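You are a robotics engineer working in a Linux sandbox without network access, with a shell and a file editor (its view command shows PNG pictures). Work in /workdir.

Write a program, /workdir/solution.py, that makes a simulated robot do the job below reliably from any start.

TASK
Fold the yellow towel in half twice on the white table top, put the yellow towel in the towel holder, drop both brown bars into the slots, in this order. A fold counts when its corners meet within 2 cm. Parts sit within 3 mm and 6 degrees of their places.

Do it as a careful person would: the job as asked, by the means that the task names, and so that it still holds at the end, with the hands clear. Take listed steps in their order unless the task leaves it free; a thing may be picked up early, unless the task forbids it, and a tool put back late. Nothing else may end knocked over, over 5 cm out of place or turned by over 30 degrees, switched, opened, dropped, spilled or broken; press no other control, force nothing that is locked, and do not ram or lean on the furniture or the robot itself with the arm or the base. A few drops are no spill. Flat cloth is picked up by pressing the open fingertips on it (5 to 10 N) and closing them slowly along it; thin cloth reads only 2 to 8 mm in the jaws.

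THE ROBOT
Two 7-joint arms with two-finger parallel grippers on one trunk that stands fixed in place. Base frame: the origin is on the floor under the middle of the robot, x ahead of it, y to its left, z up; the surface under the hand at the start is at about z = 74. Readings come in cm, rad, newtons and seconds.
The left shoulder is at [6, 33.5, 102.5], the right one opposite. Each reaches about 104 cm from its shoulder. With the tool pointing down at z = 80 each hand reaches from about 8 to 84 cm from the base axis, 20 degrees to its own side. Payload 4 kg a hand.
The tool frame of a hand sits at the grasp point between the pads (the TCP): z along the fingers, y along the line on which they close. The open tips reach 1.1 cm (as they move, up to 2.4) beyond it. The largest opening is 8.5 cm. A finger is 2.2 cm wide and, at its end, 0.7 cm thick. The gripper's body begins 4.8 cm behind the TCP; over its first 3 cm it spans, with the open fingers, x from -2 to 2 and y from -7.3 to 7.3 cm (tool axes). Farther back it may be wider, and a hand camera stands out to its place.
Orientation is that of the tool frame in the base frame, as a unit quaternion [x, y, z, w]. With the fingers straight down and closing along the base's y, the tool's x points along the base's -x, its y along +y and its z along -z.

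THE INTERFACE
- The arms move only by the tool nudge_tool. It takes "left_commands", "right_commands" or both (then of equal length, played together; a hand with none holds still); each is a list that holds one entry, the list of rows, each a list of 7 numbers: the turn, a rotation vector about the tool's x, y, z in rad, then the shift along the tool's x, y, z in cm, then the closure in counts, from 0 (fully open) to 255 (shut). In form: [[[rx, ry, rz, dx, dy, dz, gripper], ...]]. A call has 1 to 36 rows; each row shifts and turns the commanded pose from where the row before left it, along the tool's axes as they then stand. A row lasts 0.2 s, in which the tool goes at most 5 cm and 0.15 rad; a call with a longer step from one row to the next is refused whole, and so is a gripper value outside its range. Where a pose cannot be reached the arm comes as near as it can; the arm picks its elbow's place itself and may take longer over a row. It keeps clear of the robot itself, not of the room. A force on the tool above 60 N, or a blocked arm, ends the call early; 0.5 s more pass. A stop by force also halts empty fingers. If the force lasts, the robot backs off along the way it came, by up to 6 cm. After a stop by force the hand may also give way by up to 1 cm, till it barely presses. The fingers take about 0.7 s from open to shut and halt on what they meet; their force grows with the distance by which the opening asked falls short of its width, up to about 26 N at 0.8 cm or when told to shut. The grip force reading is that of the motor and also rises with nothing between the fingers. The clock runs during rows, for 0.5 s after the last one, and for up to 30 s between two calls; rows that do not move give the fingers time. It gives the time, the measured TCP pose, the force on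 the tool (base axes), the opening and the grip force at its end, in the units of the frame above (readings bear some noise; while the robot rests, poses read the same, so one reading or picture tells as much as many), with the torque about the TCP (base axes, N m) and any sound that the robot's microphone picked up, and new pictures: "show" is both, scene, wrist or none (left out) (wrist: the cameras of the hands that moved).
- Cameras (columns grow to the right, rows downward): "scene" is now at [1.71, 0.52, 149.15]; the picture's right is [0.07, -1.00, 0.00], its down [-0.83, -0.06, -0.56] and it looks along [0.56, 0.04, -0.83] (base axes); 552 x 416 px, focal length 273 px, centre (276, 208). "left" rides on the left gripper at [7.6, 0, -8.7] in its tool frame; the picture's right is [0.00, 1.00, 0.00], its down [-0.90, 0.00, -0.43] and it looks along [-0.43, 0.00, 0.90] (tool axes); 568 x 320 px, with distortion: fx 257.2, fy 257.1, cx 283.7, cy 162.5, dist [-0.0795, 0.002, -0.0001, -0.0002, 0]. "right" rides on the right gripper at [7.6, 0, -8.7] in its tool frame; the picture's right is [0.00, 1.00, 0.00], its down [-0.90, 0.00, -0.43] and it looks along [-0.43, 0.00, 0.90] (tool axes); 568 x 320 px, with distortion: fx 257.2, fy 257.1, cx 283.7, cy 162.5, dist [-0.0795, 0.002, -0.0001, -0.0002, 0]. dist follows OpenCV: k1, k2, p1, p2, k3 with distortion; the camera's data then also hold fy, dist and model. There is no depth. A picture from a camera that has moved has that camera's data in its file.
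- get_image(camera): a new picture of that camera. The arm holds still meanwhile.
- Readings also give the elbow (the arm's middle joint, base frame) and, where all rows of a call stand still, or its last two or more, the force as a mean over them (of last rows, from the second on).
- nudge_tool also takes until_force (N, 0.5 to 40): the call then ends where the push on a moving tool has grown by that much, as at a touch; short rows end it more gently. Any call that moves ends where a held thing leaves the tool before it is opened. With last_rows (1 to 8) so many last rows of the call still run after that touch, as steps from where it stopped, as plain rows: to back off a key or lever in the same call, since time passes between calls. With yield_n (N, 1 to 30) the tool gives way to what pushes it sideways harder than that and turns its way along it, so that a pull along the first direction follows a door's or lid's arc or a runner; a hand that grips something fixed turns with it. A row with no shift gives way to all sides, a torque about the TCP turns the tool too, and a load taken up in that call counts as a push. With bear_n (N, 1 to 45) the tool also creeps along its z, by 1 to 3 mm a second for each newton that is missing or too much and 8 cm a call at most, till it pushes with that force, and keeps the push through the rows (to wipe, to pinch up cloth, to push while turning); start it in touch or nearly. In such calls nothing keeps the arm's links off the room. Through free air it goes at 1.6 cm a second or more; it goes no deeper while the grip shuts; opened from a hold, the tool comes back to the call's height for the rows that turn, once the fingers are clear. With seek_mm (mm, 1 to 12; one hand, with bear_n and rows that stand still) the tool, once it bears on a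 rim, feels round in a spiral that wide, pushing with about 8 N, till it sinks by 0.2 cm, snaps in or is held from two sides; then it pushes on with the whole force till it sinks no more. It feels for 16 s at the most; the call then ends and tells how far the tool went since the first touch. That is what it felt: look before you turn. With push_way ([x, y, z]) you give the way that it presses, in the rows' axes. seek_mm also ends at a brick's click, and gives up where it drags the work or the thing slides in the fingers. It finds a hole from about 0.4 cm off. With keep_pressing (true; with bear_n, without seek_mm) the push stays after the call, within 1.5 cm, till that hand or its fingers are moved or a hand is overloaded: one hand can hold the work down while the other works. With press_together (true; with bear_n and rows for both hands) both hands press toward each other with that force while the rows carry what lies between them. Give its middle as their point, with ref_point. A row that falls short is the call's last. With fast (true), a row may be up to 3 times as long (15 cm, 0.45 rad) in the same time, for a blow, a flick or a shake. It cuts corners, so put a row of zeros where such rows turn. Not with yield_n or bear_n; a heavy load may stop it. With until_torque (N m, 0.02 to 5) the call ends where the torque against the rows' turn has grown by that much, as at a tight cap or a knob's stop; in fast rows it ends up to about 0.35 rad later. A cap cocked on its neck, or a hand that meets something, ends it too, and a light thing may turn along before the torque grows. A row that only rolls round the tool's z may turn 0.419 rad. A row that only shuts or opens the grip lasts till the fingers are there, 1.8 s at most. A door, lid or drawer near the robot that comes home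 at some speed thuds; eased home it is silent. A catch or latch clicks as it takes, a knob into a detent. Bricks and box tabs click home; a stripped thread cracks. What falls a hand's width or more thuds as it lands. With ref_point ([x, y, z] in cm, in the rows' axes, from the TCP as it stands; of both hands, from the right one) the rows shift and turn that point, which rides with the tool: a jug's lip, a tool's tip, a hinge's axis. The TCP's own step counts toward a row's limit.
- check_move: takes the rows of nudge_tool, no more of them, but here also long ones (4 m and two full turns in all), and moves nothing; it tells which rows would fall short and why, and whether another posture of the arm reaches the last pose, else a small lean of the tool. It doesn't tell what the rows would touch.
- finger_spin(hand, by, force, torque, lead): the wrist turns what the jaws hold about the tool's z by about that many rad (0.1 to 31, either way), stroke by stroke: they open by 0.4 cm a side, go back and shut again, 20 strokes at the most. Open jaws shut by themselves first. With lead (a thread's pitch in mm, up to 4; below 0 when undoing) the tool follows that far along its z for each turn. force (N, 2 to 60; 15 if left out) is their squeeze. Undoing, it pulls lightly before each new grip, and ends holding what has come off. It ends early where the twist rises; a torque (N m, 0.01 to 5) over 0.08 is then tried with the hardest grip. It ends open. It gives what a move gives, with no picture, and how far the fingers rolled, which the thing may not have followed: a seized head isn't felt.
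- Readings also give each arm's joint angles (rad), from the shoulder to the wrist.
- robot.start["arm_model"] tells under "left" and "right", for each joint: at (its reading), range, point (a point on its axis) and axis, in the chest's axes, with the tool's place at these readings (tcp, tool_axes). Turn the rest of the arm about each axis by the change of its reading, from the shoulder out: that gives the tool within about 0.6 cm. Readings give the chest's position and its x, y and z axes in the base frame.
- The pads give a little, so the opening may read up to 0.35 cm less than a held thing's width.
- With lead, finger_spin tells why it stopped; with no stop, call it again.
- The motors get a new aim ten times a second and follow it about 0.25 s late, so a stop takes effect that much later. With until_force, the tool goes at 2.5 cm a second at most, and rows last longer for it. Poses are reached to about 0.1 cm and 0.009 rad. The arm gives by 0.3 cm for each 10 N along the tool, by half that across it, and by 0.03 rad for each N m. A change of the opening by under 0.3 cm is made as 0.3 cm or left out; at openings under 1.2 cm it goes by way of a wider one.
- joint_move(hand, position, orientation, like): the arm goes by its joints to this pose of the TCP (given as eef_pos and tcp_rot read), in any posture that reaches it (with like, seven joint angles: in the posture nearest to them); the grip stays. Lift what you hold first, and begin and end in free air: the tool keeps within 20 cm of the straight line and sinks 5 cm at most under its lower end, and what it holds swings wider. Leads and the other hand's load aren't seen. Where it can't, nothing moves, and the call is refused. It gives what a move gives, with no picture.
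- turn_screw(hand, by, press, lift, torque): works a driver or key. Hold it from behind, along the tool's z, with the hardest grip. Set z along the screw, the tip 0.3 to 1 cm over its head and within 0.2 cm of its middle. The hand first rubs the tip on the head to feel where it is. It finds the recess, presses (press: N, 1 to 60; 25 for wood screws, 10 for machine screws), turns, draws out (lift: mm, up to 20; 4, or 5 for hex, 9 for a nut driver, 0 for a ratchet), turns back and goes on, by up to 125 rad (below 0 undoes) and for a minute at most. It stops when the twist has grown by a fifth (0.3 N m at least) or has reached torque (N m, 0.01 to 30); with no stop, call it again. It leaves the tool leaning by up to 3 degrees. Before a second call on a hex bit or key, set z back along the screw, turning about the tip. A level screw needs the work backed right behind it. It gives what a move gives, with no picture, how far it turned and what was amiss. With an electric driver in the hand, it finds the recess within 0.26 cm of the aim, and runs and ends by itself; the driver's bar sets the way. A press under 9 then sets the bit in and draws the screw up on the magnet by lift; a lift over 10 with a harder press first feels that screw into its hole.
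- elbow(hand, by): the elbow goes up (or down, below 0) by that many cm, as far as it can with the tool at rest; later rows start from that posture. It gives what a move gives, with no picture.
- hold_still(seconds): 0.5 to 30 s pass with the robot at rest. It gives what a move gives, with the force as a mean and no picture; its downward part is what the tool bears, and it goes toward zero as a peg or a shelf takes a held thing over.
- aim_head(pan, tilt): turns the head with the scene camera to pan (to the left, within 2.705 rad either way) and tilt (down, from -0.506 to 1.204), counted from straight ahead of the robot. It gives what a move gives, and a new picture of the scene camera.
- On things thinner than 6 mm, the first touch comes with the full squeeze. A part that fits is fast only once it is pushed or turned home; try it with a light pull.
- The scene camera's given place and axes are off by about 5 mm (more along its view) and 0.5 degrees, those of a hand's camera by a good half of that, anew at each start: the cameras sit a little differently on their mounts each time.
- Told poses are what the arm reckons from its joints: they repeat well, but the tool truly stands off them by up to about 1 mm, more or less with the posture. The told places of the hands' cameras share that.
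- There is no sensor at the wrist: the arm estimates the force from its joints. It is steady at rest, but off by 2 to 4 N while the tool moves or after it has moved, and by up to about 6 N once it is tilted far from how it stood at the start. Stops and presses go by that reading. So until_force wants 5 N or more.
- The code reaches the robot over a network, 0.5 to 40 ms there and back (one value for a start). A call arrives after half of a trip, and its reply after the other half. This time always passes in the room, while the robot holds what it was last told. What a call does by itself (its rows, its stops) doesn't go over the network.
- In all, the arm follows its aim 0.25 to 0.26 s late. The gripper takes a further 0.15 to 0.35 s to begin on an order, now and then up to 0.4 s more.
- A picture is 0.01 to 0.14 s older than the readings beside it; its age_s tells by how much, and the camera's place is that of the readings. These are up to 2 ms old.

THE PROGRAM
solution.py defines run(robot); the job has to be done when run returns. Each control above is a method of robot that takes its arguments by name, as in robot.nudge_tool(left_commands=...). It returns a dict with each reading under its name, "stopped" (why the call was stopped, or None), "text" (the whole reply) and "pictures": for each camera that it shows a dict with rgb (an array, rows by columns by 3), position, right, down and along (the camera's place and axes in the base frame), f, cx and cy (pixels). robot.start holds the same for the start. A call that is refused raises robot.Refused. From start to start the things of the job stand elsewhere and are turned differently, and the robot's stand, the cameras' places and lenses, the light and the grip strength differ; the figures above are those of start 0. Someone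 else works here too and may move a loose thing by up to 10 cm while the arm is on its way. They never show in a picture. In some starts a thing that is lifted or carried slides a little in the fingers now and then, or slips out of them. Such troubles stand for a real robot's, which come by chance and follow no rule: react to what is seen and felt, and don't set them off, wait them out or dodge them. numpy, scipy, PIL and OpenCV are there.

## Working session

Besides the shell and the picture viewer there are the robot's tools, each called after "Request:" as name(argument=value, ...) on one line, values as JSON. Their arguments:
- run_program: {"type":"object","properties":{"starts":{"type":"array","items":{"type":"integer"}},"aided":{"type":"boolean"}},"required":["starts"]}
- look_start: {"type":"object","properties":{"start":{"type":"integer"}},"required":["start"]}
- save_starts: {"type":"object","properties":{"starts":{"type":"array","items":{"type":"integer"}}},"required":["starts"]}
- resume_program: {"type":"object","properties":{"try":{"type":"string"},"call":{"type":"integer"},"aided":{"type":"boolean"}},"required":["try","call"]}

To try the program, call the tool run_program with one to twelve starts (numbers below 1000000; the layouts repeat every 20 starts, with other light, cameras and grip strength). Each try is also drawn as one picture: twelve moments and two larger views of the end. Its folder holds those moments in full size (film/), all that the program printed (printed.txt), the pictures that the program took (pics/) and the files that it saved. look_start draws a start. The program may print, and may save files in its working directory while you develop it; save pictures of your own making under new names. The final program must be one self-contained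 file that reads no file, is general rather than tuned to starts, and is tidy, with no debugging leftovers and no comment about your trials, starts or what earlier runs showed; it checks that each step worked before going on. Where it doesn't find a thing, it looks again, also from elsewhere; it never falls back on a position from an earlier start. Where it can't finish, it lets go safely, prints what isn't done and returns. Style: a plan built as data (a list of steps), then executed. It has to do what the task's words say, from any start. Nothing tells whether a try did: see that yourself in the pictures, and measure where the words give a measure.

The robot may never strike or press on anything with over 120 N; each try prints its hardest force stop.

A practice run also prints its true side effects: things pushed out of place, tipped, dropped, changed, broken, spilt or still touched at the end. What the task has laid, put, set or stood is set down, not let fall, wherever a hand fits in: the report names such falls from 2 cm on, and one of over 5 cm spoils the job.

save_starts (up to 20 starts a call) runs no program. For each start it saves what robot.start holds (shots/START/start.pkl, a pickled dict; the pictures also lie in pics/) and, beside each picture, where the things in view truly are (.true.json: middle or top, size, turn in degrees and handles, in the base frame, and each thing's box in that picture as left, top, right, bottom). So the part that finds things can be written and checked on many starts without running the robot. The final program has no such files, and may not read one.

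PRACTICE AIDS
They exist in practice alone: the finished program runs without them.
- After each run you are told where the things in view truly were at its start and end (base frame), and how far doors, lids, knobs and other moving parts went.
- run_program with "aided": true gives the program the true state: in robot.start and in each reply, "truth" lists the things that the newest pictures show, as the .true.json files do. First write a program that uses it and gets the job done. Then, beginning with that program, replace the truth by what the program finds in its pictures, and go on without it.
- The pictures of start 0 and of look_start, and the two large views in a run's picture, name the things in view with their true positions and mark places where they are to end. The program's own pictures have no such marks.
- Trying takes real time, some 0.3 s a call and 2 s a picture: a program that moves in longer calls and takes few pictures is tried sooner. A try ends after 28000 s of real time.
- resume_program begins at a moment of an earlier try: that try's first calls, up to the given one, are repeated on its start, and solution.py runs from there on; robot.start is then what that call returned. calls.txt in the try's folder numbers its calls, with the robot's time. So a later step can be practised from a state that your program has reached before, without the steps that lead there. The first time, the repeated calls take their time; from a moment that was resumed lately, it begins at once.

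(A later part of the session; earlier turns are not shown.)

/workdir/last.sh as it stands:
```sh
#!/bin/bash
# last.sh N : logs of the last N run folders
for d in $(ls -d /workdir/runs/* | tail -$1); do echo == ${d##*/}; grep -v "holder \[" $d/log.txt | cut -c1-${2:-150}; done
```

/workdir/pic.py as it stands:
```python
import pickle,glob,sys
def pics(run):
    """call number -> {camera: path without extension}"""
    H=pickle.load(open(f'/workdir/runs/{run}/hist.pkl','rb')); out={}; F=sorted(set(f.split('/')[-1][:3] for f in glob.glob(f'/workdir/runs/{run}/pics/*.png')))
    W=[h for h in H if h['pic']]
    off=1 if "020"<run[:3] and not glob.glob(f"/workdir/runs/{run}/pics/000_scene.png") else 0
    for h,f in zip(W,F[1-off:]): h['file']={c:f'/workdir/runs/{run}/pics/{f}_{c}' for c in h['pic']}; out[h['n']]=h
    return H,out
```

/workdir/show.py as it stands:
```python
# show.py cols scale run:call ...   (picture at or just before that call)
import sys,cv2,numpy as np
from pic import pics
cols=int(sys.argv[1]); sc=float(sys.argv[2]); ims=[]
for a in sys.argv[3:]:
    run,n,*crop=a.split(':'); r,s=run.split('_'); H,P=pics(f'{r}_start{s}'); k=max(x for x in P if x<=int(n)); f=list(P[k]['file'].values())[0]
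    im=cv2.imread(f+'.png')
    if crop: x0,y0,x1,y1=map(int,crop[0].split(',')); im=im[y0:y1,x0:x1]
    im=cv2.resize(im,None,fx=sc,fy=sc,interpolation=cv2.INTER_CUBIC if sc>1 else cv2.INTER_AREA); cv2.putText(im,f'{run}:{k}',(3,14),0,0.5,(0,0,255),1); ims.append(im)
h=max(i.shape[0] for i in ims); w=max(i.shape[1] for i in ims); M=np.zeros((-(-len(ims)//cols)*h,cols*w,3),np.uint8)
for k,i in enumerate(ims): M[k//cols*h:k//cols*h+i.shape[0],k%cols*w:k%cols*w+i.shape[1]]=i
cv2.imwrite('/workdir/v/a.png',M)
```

Request:
resume_program(try="029_start25", call=23, aided=true)

```text
start 25: the program ran to its end; ended at 155 s after 50 calls; force stops 0; side effects: none; picture: runs/054_start25/film.png
truly, at the start (base frame, cm): yellow towel middle [50.0, 3.5, 74.1], its own corners [[64.6, 24.3, 74.1], [35.4, 24.3, 74.1], [35.4, -17.1, 74.1], [64.7, -17.4, 74.1]], 99% lying open; white table top top [63.5, -16.5, 74.0], turned 90.0 degrees; towel holder top [49.0, 40.5, 74.8], turned 90.0 degrees; holder bar middle [42.3, -20.3, 75.0], turned -175.0 degrees; holder bar middle [54.1, -27.3, 75.0], turned -167.0 degrees; towel holder middle [49.0, 40.5, 77.0], turned -90.0 degrees; teal mailer left inner wall middle [43.5, -38.8, 74.1], turned to 0.0 degrees (shut 90.0, open 0.0); teal mailer left wall top middle [43.5, -41.7, 74.1], turned to 0.0 degrees (shut 90.0, open 0.0); teal mailer left back ear middle [51.4, -45.4, 74.1], turned to 0.0 degrees (shut 90.0, open 0.0); teal mailer left outer wall middle [43.5, -44.7, 74.1], turned to -0.0 degrees (shut 90.0, open 0.0); teal mailer left lid wing middle [59.6, -46.6, 74.1], turned to 0.0 degrees (shut 90.0, open 0.0); teal mailer left front ear middle [35.6, -45.4, 74.1], turned to -0.0 degrees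 (shut 90.0, open 0.0)
truly, at the end (base frame, cm): yellow towel middle [49.6, 9.2, 74.4], its own corners [[41.6, 18.7, 74.5], [42.1, 19.1, 74.2], [42.7, 18.0, 74.1], [43.3, 19.7, 75.0]], 26% lying open; white table top top [63.5, -16.5, 74.0], turned 90.0 degrees; towel holder top [49.0, 40.5, 74.8], turned 90.0 degrees; holder bar middle [42.3, -20.3, 75.0], turned -175.0 degrees; holder bar middle [54.1, -27.3, 75.0], turned -167.0 degrees; towel holder middle [49.0, 40.5, 77.0], turned -90.0 degrees; teal mailer right front ear middle [35.6, -66.6, 74.1], turned to -0.0 degrees (shut 90.0, open 0.0); teal mailer right inner wall middle [43.5, -73.1, 74.1], turned to 0.0 degrees (shut 90.0, open 0.0)
truly, parts that move: teal mailer left inner wall turns from 90 (shut) to 0 (open) degrees: 0 at the start, 0 to 0 on the way, 0 at the end; teal mailer left wall top turns from 90 (shut) to 0 (open) degrees: 0 at the start, 0 to 0 on the way, 0 at the end; teal mailer left back ear turns from 90 (shut) to 0 (open) degrees: 0 at the start, 0 to 0 on the way, 0 at the end; teal mailer left outer wall turns from 90 (shut) to 0 (open) degrees: -0 at the start, -0 to -0 on the way, -0 at the end; teal mailer left lid wing turns from 90 (shut) to 0 (open) degrees: 0 at the start, 0 to 0 on the way, 0 at the end; teal mailer left front ear turns from 90 (shut) to 0 (open) degrees: -0 at the start, -0 to -0 on the way, -0 at the end; teal mailer front wall turns from 90 (shut) to 0 (open) degrees: 0 at the start, 0 to 0 on the way, 0 at the end; teal mailer right front ear turns from 90 (shut) to 0 (open) degrees: -0 at the start, -0 to -0 on the way, -0 at the end
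```

Request:
resume_program(try="029_start29", call=23, aided=true)

```text
start 29: the program ran to its end; ended at 148 s after 50 calls; force stops 0; side effects: none; picture: runs/055_start29/film.png
truly, at the start (base frame, cm): yellow towel middle [43.0, -4.9, 74.1], its own corners [[57.6, 16.0, 74.1], [28.3, 15.8, 74.1], [28.4, -25.6, 74.1], [57.7, -25.7, 74.1]], 99% lying open; white table top top [58.5, -26.5, 74.0], turned 90.0 degrees; towel holder top [44.0, 30.5, 74.8], turned 90.0 degrees; holder bar middle [38.5, -34.3, 75.0], turned -172.0 degrees; holder bar middle [43.5, -41.4, 75.0], turned -4.0 degrees; towel holder middle [44.0, 30.5, 77.0], turned -90.0 degrees
truly, at the end (base frame, cm): yellow towel middle [49.1, -0.4, 74.5], its own corners [[39.8, 7.6, 74.1], [42.6, 9.7, 74.2], [41.9, 9.2, 74.1], [42.1, 9.6, 74.4]], 27% lying open; white table top top [58.5, -26.5, 74.0], turned 90.0 degrees; towel holder top [44.0, 30.5, 74.8], turned 90.0 degrees; holder bar middle [38.5, -34.3, 75.0], turned -172.0 degrees; holder bar middle [43.5, -41.4, 75.0], turned -4.0 degrees; teal mailer right front ear middle [30.6, -76.6, 74.1], turned to -0.0 degrees (shut 90.0, open 0.0); teal mailer front wall middle [30.5, -66.0, 74.1], turned to 0.0 degrees (shut 90.0, open 0.0); towel holder middle [44.0, 30.5, 77.0], turned -90.0 degrees; teal mailer right outer wall middle [38.5, -77.2, 74.1], turned to -0.0 degrees (shut 90.0, open 0.0); teal mailer right wall top middle [38.5, -80.2, 74.1], turned to 0.0 degrees (shut 90.0, open 0.0); teal mailer left front ear middle [30.6, -55.4, 74.1], turned to -0.0 degrees (shut 90.0, open 0.0); teal mailer right inner wall middle [38.5, -83.2, 74.1], turned to 0.0 degrees (shut 90.0, open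 0.0); teal mailer middle [38.5, -66.0, 74.1], turned -90.0 degrees
truly, parts that move: teal mailer left outer wall turns from 90 (shut) to 0 (open) degrees: -0 at the start, -0 to -0 on the way, -0 at the end; teal mailer left front ear turns from 90 (shut) to 0 (open) degrees: -0 at the start, -0 to -0 on the way, -0 at the end; teal mailer left wall top turns from 90 (shut) to 0 (open) degrees: 0 at the start, 0 to 0 on the way, 0 at the end; teal mailer left inner wall turns from 90 (shut) to 0 (open) degrees: 0 at the start, 0 to 0 on the way, 0 at the end; teal mailer front wall turns from 90 (shut) to 0 (open) degrees: 0 at the start, 0 to 0 on the way, 0 at the end; teal mailer left back ear turns from 90 (shut) to 0 (open) degrees: 0 at the start, 0 to 0 on the way, 0 at the end; teal mailer back wall turns from 90 (shut) to 0 (open) degrees: -0 at the start, -0 to -0 on the way, -0 at the end; teal mailer left lid wing turns from 90 (shut) to 0 (open) degrees: 0 at the start, 0 to 0 on the way, 0 at the end
```

```bash
cd /workdir && ./last.sh 3 150 | grep -v "lean 0\|hover\|#4 \|029_\|VAR\|right off"; python3 show.py 3 0.8 053_24:45 054_25:45 055_29:45
```

```text
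== 053_start24
   #15 shut [[-0.9,-38.0,0.0],[-30.4,-37.4,0.0],[-30.0,0.5,0.0]] c0 [60.5,12.2,74.1] top 76.5 g 0.24 0.19
   #18 hang [[-0.5,-0.7,-0.4],[-29.8,-0.1,-0.3],[-29.7,0.0,-0.5]] c0 [60.2,-6.2,78.8] top 99.3 g 0.24 0.19
   #21 F1 [[-0.6,-0.2,-0.2],[-30.2,-0.9,-0.2],[-30.0,0.1,-0.1]] c0 [65.1,9.6,74.3] top 77.0 g 0.24 0.19
   #24 hang [[-0.7,-1.7,-0.3],[-29.9,0.4,-0.5],[-29.8,0.6,-0.7]] c0 [72.9,5.1,79.3] top 100.0 g 0.24 0.19
   #28 book [[1.7,1.0,-1.2],[1.4,-0.1,-0.8],[1.2,-0.2,-0.4]] c0 [41.2,5.1,79.6] top 99.4 g 0.24 0.19
   #32 end [[1.8,1.4,0.2],[0.9,0.1,-0.2],[1.2,0.7,-0.1]] c0 [41.0,8.7,74.3] top 79.9 g 0.24 0.19
   #37 left down [[1.7,1.4,0.2],[0.9,0.1,-0.2],[1.2,0.7,-0.1]] c0 [41.0,8.3,74.3] top 76.8 g 0.24 1.92
 #45 towel sides [15.1,21.2,14.2,21.0] mid-err [0.1,0.4] own [[1.7,1.4,0.2],[0.9,0.1,-0.2],[1.2,0.8,-0.1]] F1 2.2 0.8 M 2.2 top 76.3
== 054_start25
   #15 shut [[-0.7,-38.1,0.0],[-30.2,-37.6,0.0],[-30.0,0.3,0.0]] c0 [65.4,22.4,74.1] top 76.0 g 0.27 0.27
   #18 hang [[-0.4,-0.3,-0.1],[-29.2,-0.1,0.2],[-29.4,0.1,0.0]] c0 [64.7,3.5,78.1] top 99.0 g 0.24 0.24
   #21 F1 [[-0.4,-0.3,-0.2],[-29.9,-0.5,-0.2],[-30.0,0.1,0.0]] c0 [65.1,19.6,74.3] top 76.2 g 0.24 0.24
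   #24 hang [[-0.5,-0.7,0.0],[-29.5,-0.8,0.3],[-29.5,-0.6,0.0]] c0 [72.4,15.6,78.3] top 99.3 g 0.24 0.24
   #28 book [[1.8,-0.1,-1.1],[2.0,-0.6,-0.7],[1.7,-0.5,-0.6]] c0 [40.9,16.6,79.5] top 99.2 g 0.24 0.24
   #32 end [[1.9,1.3,0.5],[1.1,-0.7,-0.4],[0.4,0.4,-0.3]] c0 [41.6,19.1,74.5] top 79.7 g 0.24 0.24
   #37 left down [[1.7,1.0,0.5],[1.1,-0.7,-0.4],[0.5,0.4,-0.3]] c0 [41.6,18.7,74.5] top 76.6 g 0.24 1.95
 #45 towel sides [15.6,21.4,14.1,20.6] mid-err [0.2,0.4] own [[1.7,1.0,0.5],[1.1,-0.7,-0.4],[0.5,0.4,-0.3]] F1 2.0 1.3 M 2.0 top 75.9
== 055_start29
   #15 shut [[-0.6,-38.2,0.0],[-30.1,-37.6,0.0],[-29.9,0.2,0.0]] c0 [58.2,14.0,74.1] top 76.6 g 0.2 0.2
   #18 hang [[-0.5,-0.4,-0.5],[-29.7,0.7,-0.3],[-29.7,1.4,-0.5]] c0 [58.1,-5.8,78.8] top 99.3 g 0.2 0.2
   #21 F1 [[-0.6,-0.3,-0.2],[-30.2,-0.3,-0.2],[-29.9,0.6,-0.1]] c0 [65.4,9.4,74.3] top 76.7 g 0.2 0.2
   #24 hang [[-0.8,-1.3,-0.4],[-30.0,0.7,-0.7],[-29.8,0.9,-0.9]] c0 [72.9,4.4,79.4] top 99.9 g 0.2 0.2
   #28 book [[2.1,1.0,-1.4],[2.5,-0.1,-1.1],[2.2,-0.1,-0.7]] c0 [40.4,5.7,79.8] top 99.3 g 0.2 0.2
   #32 end [[2.4,2.1,0.3],[2.1,1.5,0.0],[2.8,2.0,0.1]] c0 [39.8,7.7,74.1] top 80.1 g 0.2 0.2
   #37 left down [[2.3,2.0,0.3],[2.1,1.6,0.0],[2.8,2.1,0.1]] c0 [39.8,7.6,74.1] top 77.0 g 0.2 1.93
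 #45 towel sides [15.8,20.8,14.1,21.5] mid-err [0.2,0.4] own [[2.3,2.0,0.3],[2.1,1.6,0.0],[2.8,2.1,0.1]] F1 3.1 0.9 M 3.5 top 76.7
```

```bash
cd /workdir && for d in runs/03[0-9]_* runs/04[0-2]_*; do echo "${d#runs/} $(head -2 $d/log.txt | tr '\n' ' ' | cut -c1-130) | $(grep gaps $d/log.txt | grep -v hang | sed 's/.*gaps//' | cut -d' ' -f2,3 | tr '\n' ';') $(grep -o ' M [0-9.]*' $d/log.txt | tail -1)"; done; python3 t17.py 029 | grep "F2\|^029" | cut -c1-150 | paste - - | sed 's/_start/ /; s/#0 t=0 find the holder//'
```

```text
030_start24 029_24  #4 towel sides [20.5,29.7,20.7,29.4] mid-err [0.0,-0.2] own [[0.4,-0.6,-0.2],[1.1,-30.2,-0.2],[0.0,-30.0,-0.2]] F1 0.7 1.1 |   M 30.2
031_start24 029_24:23 VAR {1: {'pre': 0.8, 'pull': 0.4, 'n': 10}, 2: {'n': 10}}  | 0.27 0.27;0.41 0.27;  M 2.7
032_start29 029_29:23 VAR {1: {'pre': 0.8, 'pull': 0.4, 'n': 10}, 2: {'n': 10}}  | 0.28 0.28;0.47 0.35;  M 2.1
033_start24 029_24:23 VAR {1: {'pre': 0.8, 'pull': 0.4, 'n': 10, 'sweep': 5, 'sz': 1.1}, 2: {'n': 10, 'sweep': 5, 'sz': 1.4}}  | 0.27 0.27;0.43 0.27;  M 13.2
034_start24 029_24:23 VAR {1: {'pre': 0.6, 'pull': 0.3, 'n': 10, 'press': 14, 'ease': 0.3}, 2: {'n': 10, 'press': 14, 'ease': 0.3}}  | 0.27 0.24;0.32 0.35;  M 2.6
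035_start24 029_24:47 VAR {2: {}}  |   M 30.2
036_start24 029_24:47 VAR {2: {}}  | 1.0 0.51;  M 2.9
037_start24 029_24:47 VAR {2: {'dx': -0.5}}  | 0.27 0.59;  M 2.1
038_start30 029_30:47 VAR {2: {'dx': -0.5}}  |   M 30.0
039_start24 029_24:47 VAR {2: {'dx': -0.3, 'hold': 0.48, 'erel': 4.0, 'tilt': 15}}  | 0.41 0.59;  M 2.8
040_start24 029_24:23 VAR {1: {}}  | 0.27 0.27;  M 50.3
041_start29 029_29:47 VAR {2: {'n': 10, 'tl': (15, 50), 'back': 5, 'low': 1.2}}  | 0.35 0.35;  M 1.7
042_start25 029_25:47 VAR {2: {'n': 10, 'tl': (15, 50), 'back': 5, 'low': 1.2}}  | 0.36 0.48;  M 14.3
029 20 VAR 0 3.9	    F2 lat R  0.26/ 0.06 L  0.26 in 2.5/1.9 g0.40/0.44 take [1.5 1.8 1.7 1.4] y [-0.2 -0.3 -0.8] x [0.4 0.6 0.2] M 1.1
029 21 VAR 1 5.8	    F2 lat R -0.00/-0.15 L -0.00 in 2.4/2.0 g0.37/0.39 take [1.5 1.9 1.8 1.3] y [-0.1 -0.4 -1.3] x [0.2 0.4 0.0] M 1.4
029 22 VAR 2 7.6	    F2 lat R  0.11/-0.04 L  0.11 in 2.1/1.7 g0.38/0.45 take [1.7 1.8 1.6 1.5] y [-0.3 -0.3 -1.1] x [0.1 0.5 0.0] M 1.2
029 23 VAR 3 3.9	    F2 lat R -0.02/-0.12 L -0.02 in 2.3/1.8 g0.32/0.44 take [1.6 1.7 1.7 1.5] y [-0.3 -0.4 -1.1] x [0.4 0.6 0.1] M 1.3
029 24 VAR 4 5.8	    F2 lat R -0.25/ 0.14 L -0.25 in 2.2/1.4 g0.27/0.24 take [1.7 1.7 0.6 0.4] y [1.3 -3.8 -0.1] x [21.4 9.9 0.4] M 21.4
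029 25 VAR 5 7.6	    F2 lat R  0.03/ 0.24 L  0.03 in 2.2/1.7 g0.39/0.39 take [1.5 2.0 2.0 1.3] y [0.1 -0.1 -2.4] x [0.3 0.7 -0.2] M 2.6
029 26 VAR 6 3.9	    F2 lat R  0.04/-0.11 L  0.04 in 2.4/1.9 g0.43/0.41 take [1.6 1.7 1.6 1.5] y [-0.2 -0.3 -1.2] x [0.4 0.5 0.0] M 1.3
029 27 VAR 7 5.8	    F2 lat R  0.11/ 0.00 L  0.11 in 2.1/1.4 g0.33/0.41 take [1.6 1.7 1.7 1.5] y [-0.1 -0.2 -0.8] x [1.0 0.6 0.2] M 1.1
029 28 VAR 8 7.6	    F2 lat R  0.00/ 0.05 L  0.00 in 2.2/1.6 g0.29/0.44 take [1.5 1.7 1.7 1.3] y [-0.1 -0.3 -0.6] x [0.6 0.3 0.1] M 0.8
029 29 VAR 9 3.9	    F2 lat R -0.15/ 0.20 L -0.15 in 2.2/1.4 g0.28/0.33 take [1.6 2.0 2.1 1.3] y [0.1 -2.9 -4.6] x [0.2 0.7 -0.1] M 4.7
029 30 VAR 10 5.8	    F2 lat R -0.01/-0.26 L -0.01 in 2.2/1.8 g0.28/0.24 take [1.7 1.8 1.5 1.2] y [0.5 -26.3 -26.5] x [0.5 0.1 -0.2] M 27.0
029 31 VAR 11 7.6	    F2 lat R  0.03/-0.07 L  0.03 in 2.0/1.6 g0.44/0.39 take [1.7 1.7 1.7 1.5] y [-0.1 -0.3 -0.9] x [0.2 0.4 0.0] M 1.1
```

```bash
cd /workdir && ls && wc -l src/*.py && cat src/a_base.py src/b_view.py
```

```text
build.sh
camlib.py
col.py
dry.py
exp.py
f1.py
final.py
fitik.py
hist.pkl
kin.py
last.sh
lg.py
lg2.py
lg3.py
lib0.py
lib1.py
lib2.py
lib3.py
lib4.py
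lib5.py
lib6.py
log.txt
mkres.py
mkres2.py
mock.py
mock2.py
mont.py
off.py
pic.py
pics
res.sh
res2.sh
runs
seg.py
shots
show.py
solution.py
src
start0
t1.py
t10.py
t11.py
t12.py
t13.py
t14.py
t15.py
t16.py
t17.py
t18.py
t19.py
t2.py
t20.py
t21.py
t22.py
t23.py
t24.py
t3.py
t4.py
t5.py
t6.py
t7.py
t8.py
t9.py
truthlib.py
v
var.sh
var2.sh
   79 src/a_base.py
   78 src/b_view.py
  222 src/c_find.py
  146 src/d_rig.py
  503 src/e_job.py
   46 src/f_plan.py
    4 src/lays.py
   11 src/r1.py
    1 src/var.py
    7 src/x1.py
   18 src/x10.py
   64 src/x11.py
   28 src/x2.py
   12 src/x3.py
   25 src/x4b.py
    6 src/x5.py
   40 src/x6.py
   81 src/x7.py
   61 src/x7_old.py
   26 src/x8.py
   10 src/x9.py
   71 src/z_dbg.py
 1539 total
"""Folds the yellow towel twice, lays it in the towel holder and sets both bars into the holder's slots.

Lengths are in cm, angles in rad, places in the robot's base frame.
"""
from collections import namedtuple
from contextlib import suppress
from functools import cached_property, partial

import cv2
import numpy as np
from scipy.ndimage import gaussian_filter, gaussian_filter1d, maximum_filter1d
from scipy.optimize import least_squares
from scipy.spatial.transform import Rotation

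X, Y, Z = np.eye(3)
QUARTER = np.pi / 2
HANDS = ("left", "right")

TABLE = 74.0
TOWEL_WIDTH, TOWEL_LENGTH = 30.0, 42.0
HOLDER_SIZE = (30.6, 23.6)
HOLDER_FLOOR, HOLDER_RIM, SLOT_BOTTOM, SLOT_TOP = TABLE + 0.8, TABLE + 3.0, TABLE + 4.0, TABLE + 6.0
SLOT_OFFSET = 6.0
BAR_LENGTH, BAR_WIDTH, BAR_HEIGHT = 24.2, 1.8, 2.0

Place = namedtuple("Place", "middle angle slope", defaults=[0.0])
Pose = namedtuple("Pose", "point axes gap")


class Trouble(Exception):
    """Something did not come out as planned."""


def require(condition, complaint):
    if not condition:
        raise Trouble(complaint)


# ---------------------------------------------------------------- geometry

def unit(v):
    return v / np.linalg.norm(v)


def turn(vector):
    return cv2.Rodrigues(np.asarray(vector, float))[0]


def turn_between(axes, goal):
    return Rotation.from_matrix(axes.T @ goal).as_rotvec()


def way(angle):
    return np.array([np.cos(angle), np.sin(angle), 0.0])


def heading(v):
    return np.arctan2(v[1], v[0])


def at(point, z):
    return np.array([point[0], point[1], z], float)


def apart(a, b):
    return np.hypot(a[0] - b[0], a[1] - b[1])


def steps(count):
    return np.linspace(0, 1, count + 1)[1:]


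def eased(count):
    return (1 - np.cos(np.pi * steps(count))) / 2


def blend(a, b, share):
    return a + (b - a) * share


# ---------------------------------------------------------------- pictures

MOUNT_PLAY = np.array([0.005] * 3 + [0.3] * 3)


class View:
    """A picture and its camera. `mount` corrects the camera's pose: a turn and a shift in its own axes."""

    def __init__(self, picture, mount=np.zeros(6)):
        self.picture, self.mount = picture, mount
        axes = np.column_stack([picture[k] for k in ("right", "down", "along")])
        self.axes = axes @ turn(mount[:3])
        self.eye = np.array(picture["position"]) + axes @ mount[3:]
        self.focal = np.array([picture["f"], picture.get("fy", picture["f"])])
        self.centre = np.array([picture["cx"], picture["cy"]])
        self.dist = np.array(picture.get("dist", np.zeros(5)), float)

    def remounted(self, mount):
        view = View(self.picture, mount)
        view.balanced = self.balanced
        return view

    def bend(self, flat):
        r2 = np.minimum((flat ** 2).sum(-1, keepdims=True), 3.0)
        return 1 + self.dist[0] * r2 + self.dist[1] * r2 ** 2

    def pixels(self, points):
        local = (points - self.eye) @ self.axes
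        flat = local[..., :2] / np.maximum(local[..., 2:], 1e-3)
        return flat * self.bend(flat) * self.focal + self.centre

    def on_plane(self, pixels, z):
        flat = bent = (pixels - self.centre) / self.focal
        for _ in range(12):
            flat = bent / self.bend(flat)
        rays = flat @ self.axes[:, :2].T + self.axes[:, 2]
        return self.eye + rays * ((z - self.eye[2]) / rays[..., 2])[..., None]

    @cached_property
    def balanced(self):
        """The picture in units of the table's white, with NaN on the black fingers."""
        rgb = np.asarray(self.picture["rgb"], np.float32) + 4
        soft = cv2.blur(rgb, (7, 7))
        red, yellow, light = hues(soft)
        grey = (abs(red) < 0.15) & (abs(red + yellow) < 0.22) & (soft.max(-1) < 250)
        grey &= light > np.percentile(light, 75) - 0.6
        white = np.median(soft[grey], 0) if grey.sum() > 200 else np.full(3, np.percentile(soft, 90))
        red, _, light = hues(soft / white)
        black = cv2.morphologyEx(np.uint8((light < -1.2) & (red < 0.1)), cv2.MORPH_OPEN, disc(3))
        return np.where(cv2.dilate(black, disc(9))[..., None], np.nan, rgb / white).astype(np.float32)

    def colours(self, points):
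        uv = self.pixels(points).astype(np.float32)
        return cv2.remap(self.balanced, uv[..., 0], uv[..., 1], cv2.INTER_LINEAR, borderValue=(np.nan,) * 3)


def hues(rgb):
    """Redness, yellowness and lightness; the first two hardly change in a shadow."""
    r, g, b = np.moveaxis(np.log(rgb), -1, 0)
    return r - g, g - b, g


def disc(radius):
    return cv2.getStructuringElement(cv2.MORPH_ELLIPSE, (2 * int(radius) + 1,) * 2)


def grid(middle, half, step):
    ticks = np.arange(-half, half, step)
    return middle + ticks[:, None, None] * X + ticks[None, :, None] * Y


def cloth_mask(rgb, step):
    """The towel's yellow checks, with the pale stripes between them filled in."""
    red, yellow, _ = hues(rgb)
    checks = cv2.morphologyEx(np.uint8((yellow > 0.55) & (yellow > 2 * red)), cv2.MORPH_OPEN, disc(0.25 / step))
    return cv2.morphologyEx(checks, cv2.MORPH_CLOSE, np.ones((int(2.4 / step) | 1,) * 2, np.uint8))
```

```bash
cd /workdir && cat src/c_find.py src/d_rig.py
```

```text
# ---------------------------------------------------------------- finding the towel

def cloth_patch(view, near, radius):
    """The points of the largest patch of yellow cloth, or None."""
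    step = 0.3
    points = grid(near, radius, step)
    count, labels, stats, _ = cv2.connectedComponentsWithStats(cloth_mask(view.colours(points), step))
    if count < 2 or stats[1:, cv2.CC_STAT_AREA].max() * step ** 2 < 100:
        return None
    return points[labels == 1 + stats[1:, cv2.CC_STAT_AREA].argmax()]


def spot_towel(view):
    """The towel's rough middle, or None."""
    patch = cloth_patch(view, at((60, 0), TABLE), 60)
    return None if patch is None else patch.mean(0)


def hem_points(view, patch, normal):
    """Where the cloth gives way to the table along one side of a patch."""
    step, along = 0.04, np.cross(Z, normal)
    stations = np.arange((patch @ along).min() + 1, (patch @ along).max() - 1, 0.15)
    across = (patch @ normal).max() + np.arange(-5, 2.4, step)
    points = at((0, 0), patch[0, 2]) + stations[:, None, None] * along + across[:, None] * normal
    _, yellow, light = hues(gaussian_filter(view.colours(points), (1.5, 3, 0), truncate=2))
    drop = -np.gradient(yellow, step, axis=1)
    peaks = (drop > 0.17) & (drop == maximum_filter1d(np.nan_to_num(drop), 13)) & (yellow > 0.08)
    peaks[:, -15:] = False
    rows, outermost = np.arange(len(stations)), len(across) - 16 - peaks[:, -16::-1].argmax(1)
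    beyond = rows, outermost + 14
    on_table = (yellow[beyond] < 0.2) & (light[beyond] > np.nanmedian(light) - 0.45)
    return points[rows, outermost][peaks.any(1) & on_table]


def towel_corners(view, near, z):
    """The corners of the towel's outline (far left, near left, near right, far right), or None."""
    patch = cloth_patch(view, at(near, z), 38)
    if patch is None:
        return None
    angle = (np.radians(cv2.minAreaRect(np.float32(patch[:, :2]))[2]) + np.pi / 4) % QUARTER - np.pi / 4
    lines = []
    for side in range(4):
        hem = hem_points(view, patch, way(angle + side * QUARTER))
        if len(hem) < 25:
            return None
        dx, dy, x, y = cv2.fitLine(np.float32(hem[:, :2]), cv2.DIST_L1, 0, 0.001, 0.001).ravel()
        lines.append([dy, -dx, dx * y - dy * x])
    corners = np.cross(lines, np.roll(lines, -1, 0))
    return np.array([at(c[:2] / c[2], TABLE) for c in corners])


def side_lengths(corners):
    """Lengths of the left, near, right and far sides."""
    return np.linalg.norm(corners - np.roll(corners, -1, 0), axis=1)


def cloth_areas(view, corners, margin):
    """The areas of yellow cloth that show within and beyond an outline, widened by a margin."""
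    step = 0.3
    points = grid(corners.mean(0), 34, step)
    inward = np.cross(Z, np.roll(corners, -1, 0) - corners) / side_lengths(corners)[:, None]
    within = ((points[..., None, :] - corners) * inward).sum(-1).min(-1) > -margin
    cloth = cloth_mask(view.colours(points), step)
    return cloth[within].sum() * step ** 2, cloth[~within].sum() * step ** 2


# ---------------------------------------------------------------- finding the holder

Wall = namedtuple("Wall", "normal distance spans")

WALLS = ([Wall(s * X, HOLDER_SIZE[0] / 2, [(-11.3, 11.3)]) for s in (1, -1)]
         + [Wall(s * Y, HOLDER_SIZE[1] / 2, [(-14.8, -9.5), (-2.0, 2.0), (9.5, 14.8)]) for s in (1, -1)])


def best_box(mask, points, size, margin, angles):
    """The score and the place of the box that best covers a mask and has a clear margin round it."""
    step = points[1, 0, 0] - points[0, 0, 0]
    reach = int((np.hypot(*size) / 2 + margin) / step) + 1
    u, v = np.mgrid[-reach:reach + 1, -reach:reach + 1] * step
    best = (-np.inf, None)
    for angle in angles:
        c, s, _ = way(angle)
        out = np.maximum(abs(u * c + v * s) - size[0] / 2, abs(v * c - u * s) - size[1] / 2)
        inside, ring = out <= 0, (out > 0) & (out <= margin)
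        score = cv2.filter2D(mask, -1, inside / inside.sum() - ring / ring.sum(), borderType=cv2.BORDER_CONSTANT)
        if score.max() > best[0]:
            best = (score.max(), Place(at(points[np.unravel_index(score.argmax(), score.shape)], TABLE), angle))
    return best


def spot_holder(view, near, radius):
    """The holder's rough place, or None."""
    step = 0.5
    points = grid(at(near, HOLDER_RIM - 1), radius + 20, step)
    rgb = view.colours(points)
    red, yellow, _ = hues(rgb)
    wood = (yellow > 0.16) & (red > 0.04) & (red < yellow)
    mask = np.float32(np.select([np.isnan(red), cloth_mask(rgb, step) > 0], [0.4, 0.5], wood))
    score, place = best_box(mask, points, HOLDER_SIZE, 2.0, np.radians(np.arange(-45, 46, 3)))
    return place if score > 0.3 else None


def wall_marks(view, place, reach):
    """Where wood gives way to table near the holder's outline: rows of (column, row, z, wall).

    Each stretch of the outline that is in view gives a mark, be it on a true edge or not.
    """
    across = np.arange(-reach - 0.3, reach + 0.3, 0.02)
    marks = []
    for index, wall in enumerate(WALLS):
        normal = turn(Z * place.angle) @ wall.normal
        foot = place.middle + normal * wall.distance
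        level = foot if (view.eye - foot) @ normal > 0 else at(foot, HOLDER_RIM)
        along = np.concatenate([np.linspace(a, b, int((b - a) / 0.3)) for a, b in wall.spans])
        edge = level + np.outer(along, np.cross(Z, normal))
        rgb = view.colours(edge[:, None] + across[:, None] * normal)
        warmth = rgb[..., 0] - rgb[..., 2]
        drop = np.nan_to_num(-gaussian_filter1d(warmth, 5, axis=1, order=1)[:, 15:-15])
        clear = np.isfinite(warmth).all(1) & (hues(rgb)[1] < 0.6).all(1)
        pixels = view.pixels(edge + np.outer(across[15 + drop.argmax(1)], normal))[clear]
        marks.append(np.column_stack([pixels, np.tile([level[2], index], (len(pixels), 1))]))
    return np.vstack(marks)


def fit_holder(views, guess, calibrate=False):
    """Slides and turns the holder till its outline lies on the edges in the views of one camera.

    With `calibrate` the camera's mount is fitted too. Returns the place (None if it does not fit) and the mount.
    """
    normals = np.array([wall.normal for wall in WALLS])
    distances = np.array([wall.distance for wall in WALLS])

    def unpack(p):
        return Place(at(p, TABLE), p[2]), (p[3:] if calibrate else views[0].mount)

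    def gaps(p):
        place, mount = unpack(p)
        points = np.vstack([v.remounted(mount).on_plane(m[:, :2], m[:, 2]) for v, m in zip(views, marks)])
        return ((points - place.middle) @ turn(Z * place.angle) * normals[walls]).sum(1) - distances[walls]

    prior = fitted = np.r_[guess.middle[:2], guess.angle, np.zeros(6 if calibrate else 0)]
    play = np.r_[3, 3, 0.3, MOUNT_PLAY][:len(prior)]
    for reach in (1.4, 0.6, 0.6):
        place, mount = unpack(fitted)
        marks = [wall_marks(v.remounted(mount), place, reach) for v in views]
        walls = np.concatenate([m[:, 3] for m in marks]).astype(int)
        for loss, scale in (("soft_l1", reach / 4), ("cauchy", reach / 8)):
            fitted = least_squares(lambda p: np.r_[gaps(p), 0.05 * (p - prior) / play], fitted,
                                   x_scale=play, loss=loss, f_scale=scale).x
    place, mount = unpack(fitted)
    agree = abs(gaps(fitted)) < (0.15 if mount.any() else 0.8)
    sound = all(agree[pair].sum() >= max(20, 0.7 * pair.sum()) for pair in (walls < 2, walls >= 2))
    return (place if sound else None), mount


def measure_holder(view, was):
    """The holder's exact place at or near where it was, or None."""
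    place = fit_holder([view], was)[0] if view.mount.any() else None
    if place is None and (guess := spot_holder(view, was.middle, 14)):
        place, _ = fit_holder([view], guess)
    return place


# ---------------------------------------------------------------- finding the bars

SILHOUETTE_HEIGHT = 0.78 * BAR_HEIGHT       # the lit top shows better than the shaded sides


def bar_mask(rgb):
    red, yellow, light = hues(rgb)
    return (red > 0.1) & (red < 0.35) & (red > 0.9 * yellow) & (light < -0.55)


def spot_bars(view, near, radius):
    """The rough places of the bars that lie about at the height of `near`, the clearest first."""
    step = 0.4
    points = grid(near + Z * BAR_HEIGHT / 2, radius + 14, step)
    rgb = view.colours(points)
    red, yellow, _ = hues(rgb)
    floor = cv2.morphologyEx(np.uint8((red > 0.25) & (red > 1.5 * yellow)), cv2.MORPH_OPEN, disc(3 / step))
    mask = np.float32(np.select([np.isnan(red), floor > 0], [0.3, 0.0], bar_mask(rgb)))
    places = []
    for _ in range(2):
        score, place = best_box(mask, points, (BAR_LENGTH - 0.7, BAR_WIDTH + 0.6), 1.6, np.radians(np.arange(-90, 90, 3)))
        if score < 0.4:
            break
        places.append(Place(at(place.middle, near[2]), place.angle))
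        local = abs((points - place.middle) @ turn(Z * place.angle))
        mask[(local[..., 0] < BAR_LENGTH / 2 + 4) & (local[..., 1] < 2)] = 0
    return places


def bar_shadow(view, near):
    """The silhouette of the bar nearest to a point, cast on a level plane: its two ends, the one nearer to the
    camera first, and its width at that end."""
    step = 0.06
    guess = min(spot_bars(view, near, 12), key=lambda g: apart(g.middle, near), default=None)
    require(guess, "the bar is not where it was seen")
    middle, along = guess.middle + Z * BAR_HEIGHT / 2, way(guess.angle)
    points = grid(middle, 18, step)
    points = points[cv2.morphologyEx(np.uint8(bar_mask(view.colours(points))), cv2.MORPH_OPEN, disc(0.2 / step)) > 0]
    for band in (2.2, 1.7, 1.7):
        own = points[abs((points - middle) @ np.cross(Z, along)) < band]
        require(len(own) * step ** 2 > 10, "the bar is hidden")
        middle, along = own.mean(0), np.linalg.eigh(np.cov(own.T))[1][:, -1]
    along *= np.sign((view.eye - middle) @ along)
    runs = (own - middle) @ along
    first, last = np.percentile(runs, [99.9, 0.1])
    return middle + np.outer([first, last], along), (abs(runs - first + 0.65) < 0.3).sum() * step ** 2 / 0.6


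def measure_bar(above, beside, near):
    """A bar's place in space, from a view along it and one from its side, and whether it lies on its side."""
    (ends, tenon_width), (line, _) = bar_shadow(above, near), bar_shadow(beside, near)
    normal = np.cross(*(line - beside.eye))
    rays = ends - above.eye
    scales = (beside.eye - above.eye) @ normal / (rays @ normal)
    near_end, far_end = above.eye + rays * scales[:, None]
    along = unit(far_end - near_end)
    middle = near_end + along * BAR_LENGTH / 2 - Z * SILHOUETTE_HEIGHT
    return Place(middle, heading(along), np.arcsin(along[2])), tenon_width * scales[0] > 1.4

# ---------------------------------------------------------------- moving the arms

DOWN = np.diag([-1.0, 1.0, -1.0])
SHOULDER = {"left": np.array([6.0, 33.5, 102.5]), "right": np.array([6.0, -33.5, 102.5])}
# The left elbow leans in, away from the wall, except where it must make room for the right arm.
SWIVEL = {"left": np.radians(-22), "right": np.radians(-30)}
SWIVEL_OUT = np.radians(22)
WRIST_TO_TIP, WRIST_REACH = 33.35, 71.0
OPEN = 8.5


def tip_depth(gap):
    """How far the fingertips reach beyond the TCP at this opening."""
    return 2.4 - 5.715 * (1 - np.sqrt(1 - (gap / 11.43 - 0.1045) ** 2))


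def tip_pose(hand, tip, yaw, gap, tilt=np.zeros(3), level=False):
    """Fingers down with their tips at a point, leaning as far as the reach needs.

    With `level` the hand leans only about the jaws' line, so that both fingertips stay at one height.
    """
    upright = turn(tilt) @ turn(Z * yaw) @ DOWN
    about = unit(np.cross(upright[:, 2], tip - SHOULDER[hand]))
    if level:
        about = upright[:, 1] * np.sign(upright[:, 1] @ about)
    for lean in np.radians(np.arange(0, 60, 0.25)):
        axes = turn(about * lean) @ upright
        if np.linalg.norm(tip - WRIST_TO_TIP * axes[:, 2] - SHOULDER[hand]) <= WRIST_REACH:
            break
    return Pose(tip - axes[:, 2] * tip_depth(gap), axes, gap)


class Arm:
    """The kinematics of one arm, used to choose its posture."""

    def __init__(self, model, chest):
        self.zero, self.limits = np.array(model["at"]), np.array(model["range"])
        self.pivots, self.tcp = np.array(model["point"]) + chest, np.array(model["tcp"]) + chest
        self.joint_axes, self.tool_axes = np.array(model["axis"]), np.array(model["tool_axes"]).T

    def forward(self, joints):
        """The TCP, the tool's axes and the elbow's swivel about the line from shoulder to wrist."""
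        axes, shift, pivots = np.eye(3), np.zeros(3), []
        for axis, pivot, angle in zip(self.joint_axes, self.pivots, joints - self.zero):
            pivots.append(axes @ pivot + shift)
            joint = turn(unit(axis) * angle)
            shift, axes = axes @ (pivot - joint @ pivot) + shift, axes @ joint
        line, elbow = unit(pivots[5] - pivots[1]), pivots[3] - pivots[1]
        left = unit(np.cross(Z, line))
        return axes @ self.tcp + shift, axes @ self.tool_axes, np.arctan2(elbow @ left, elbow @ np.cross(line, left))

    def joints_for(self, pose, swivel, guess):
        def misfit(joints):
            point, axes, now = self.forward(joints)
            return np.r_[point - pose.point, 30 * turn_between(axes, pose.axes), 10 * (now - swivel)]

        low, high = self.limits.T
        return least_squares(misfit, np.clip(guess, low + 0.05, high - 0.05), bounds=(low + 0.01, high - 0.01)).x


class Rig:
    """The robot's controls, in terms of poses in the base frame."""

    def __init__(self, robot):
        self.robot, self.state = robot, robot.start
        self.arms = {h: Arm(robot.start["arm_model"][h], np.array(robot.start["chest position"])) for h in HANDS}
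        self.mounts = {camera: np.zeros(6) for camera in (*HANDS, "scene")}

    def gap(self, hand):
        return self.state[hand + "_finger_gap"]

    def pose(self, hand, gap):
        """Where the hand is now, with this opening."""
        axes = Rotation.from_quat(self.state[hand + "_tcp_rot"]).as_matrix()
        return Pose(np.array(self.state[hand + "_eef_pos"], float), axes, gap)

    def tip(self, hand):
        point, axes, gap = self.pose(hand, self.gap(hand))
        return point + axes[:, 2] * tip_depth(min(gap, OPEN))

    def follow(self, path, stride=3.0, **options):
        """Goes through waypoints, each a dict of hand to Pose, in one row or more to each.

        Returns True if a move by feel ended early.
        """
        now = {hand: self.pose(hand, None) for hand in path[0]}
        rows = []
        for goal in path:
            legs = {h: (goal[h].point - now[h].point, turn_between(now[h].axes, goal[h].axes)) for h in now}
            count = max(1, *(int(np.ceil(max(np.linalg.norm(s) / stride, np.linalg.norm(t) / 0.12))) for s, t in legs.values()))
            rows += [{h: Pose(now[h].point + s * share, now[h].axes @ turn(t * share), goal[h].gap)
                      for h, (s, t) in legs.items()} for share in steps(count)]
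            now = goal
        for first in range(0, len(rows), 36):
            part = rows[first:first + 36]
            self.state = self.robot.nudge_tool(**{h + "_commands": [self.commands(h, part)] for h in now}, **options)
            stopped = self.state["stopped"]
            if stopped and options.keys() & {"until_force", "seek_mm"}:
                return True
            require(not stopped, stopped)
            require(options or all(np.linalg.norm(self.pose(h, None).point - part[-1][h].point) < 1.5 for h in now),
                    "a hand fell short of its pose")
        return False

    def commands(self, hand, rows):
        commands, before = [], self.pose(hand, None)
        for pose in (row[hand] for row in rows):
            closure = np.clip(255 * (1 - pose.gap / OPEN), 0, 255)
            command = np.r_[turn_between(before.axes, pose.axes), (pose.point - before.point) @ before.axes, closure]
            commands.append(np.round(command, 5).tolist())
            before = pose
        return commands

    def move(self, goal, stride=4.0, **options):
        return self.follow([goal], stride, **options)

    def fingers(self, hands, gaps, **options):
        self.follow([{hand: self.pose(hand, gap) for hand in hands} for gap in gaps], **options)

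    def shift(self, hands, offset, gap, stride=1.5, **options):
        poses = {hand: self.pose(hand, gap) for hand in hands}
        return self.move({hand: p._replace(point=p.point + offset) for hand, p in poses.items()}, stride, **options)

    def seat(self, hand, tip, yaw, gap=OPEN, swivel=None):
        """Goes through free air to a pose, in the posture with the elbow up and the wrist wound to `yaw`."""
        pose = tip_pose(hand, tip, yaw, gap)
        bearing, side = heading(tip - SHOULDER[hand]), np.sign(SHOULDER[hand][1])
        guess = [-side * bearing, 0.8, 0, 1.2, 0, 1.1, np.pi - side * (yaw - bearing)]
        self.state = self.robot.joint_move(
            hand=hand, position=pose.point.tolist(), orientation=Rotation.from_matrix(pose.axes).as_quat().tolist(),
            like=self.arms[hand].joints_for(pose, swivel or SWIVEL[hand], guess).tolist())
        require(not self.state["stopped"], self.state["stopped"])
        if abs(self.gap(hand) - gap) > 1:
            self.fingers([hand], [gap])

    def raise_elbow(self, hand):
        try:
            self.state = self.robot.elbow(hand=hand, by=15)
        except self.robot.Refused:
            pass

    def look(self, camera):
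        self.state = self.robot.hold_still(seconds=0.5)
        return View(self.robot.get_image(camera=camera)["pictures"][camera], self.mounts[camera])
```

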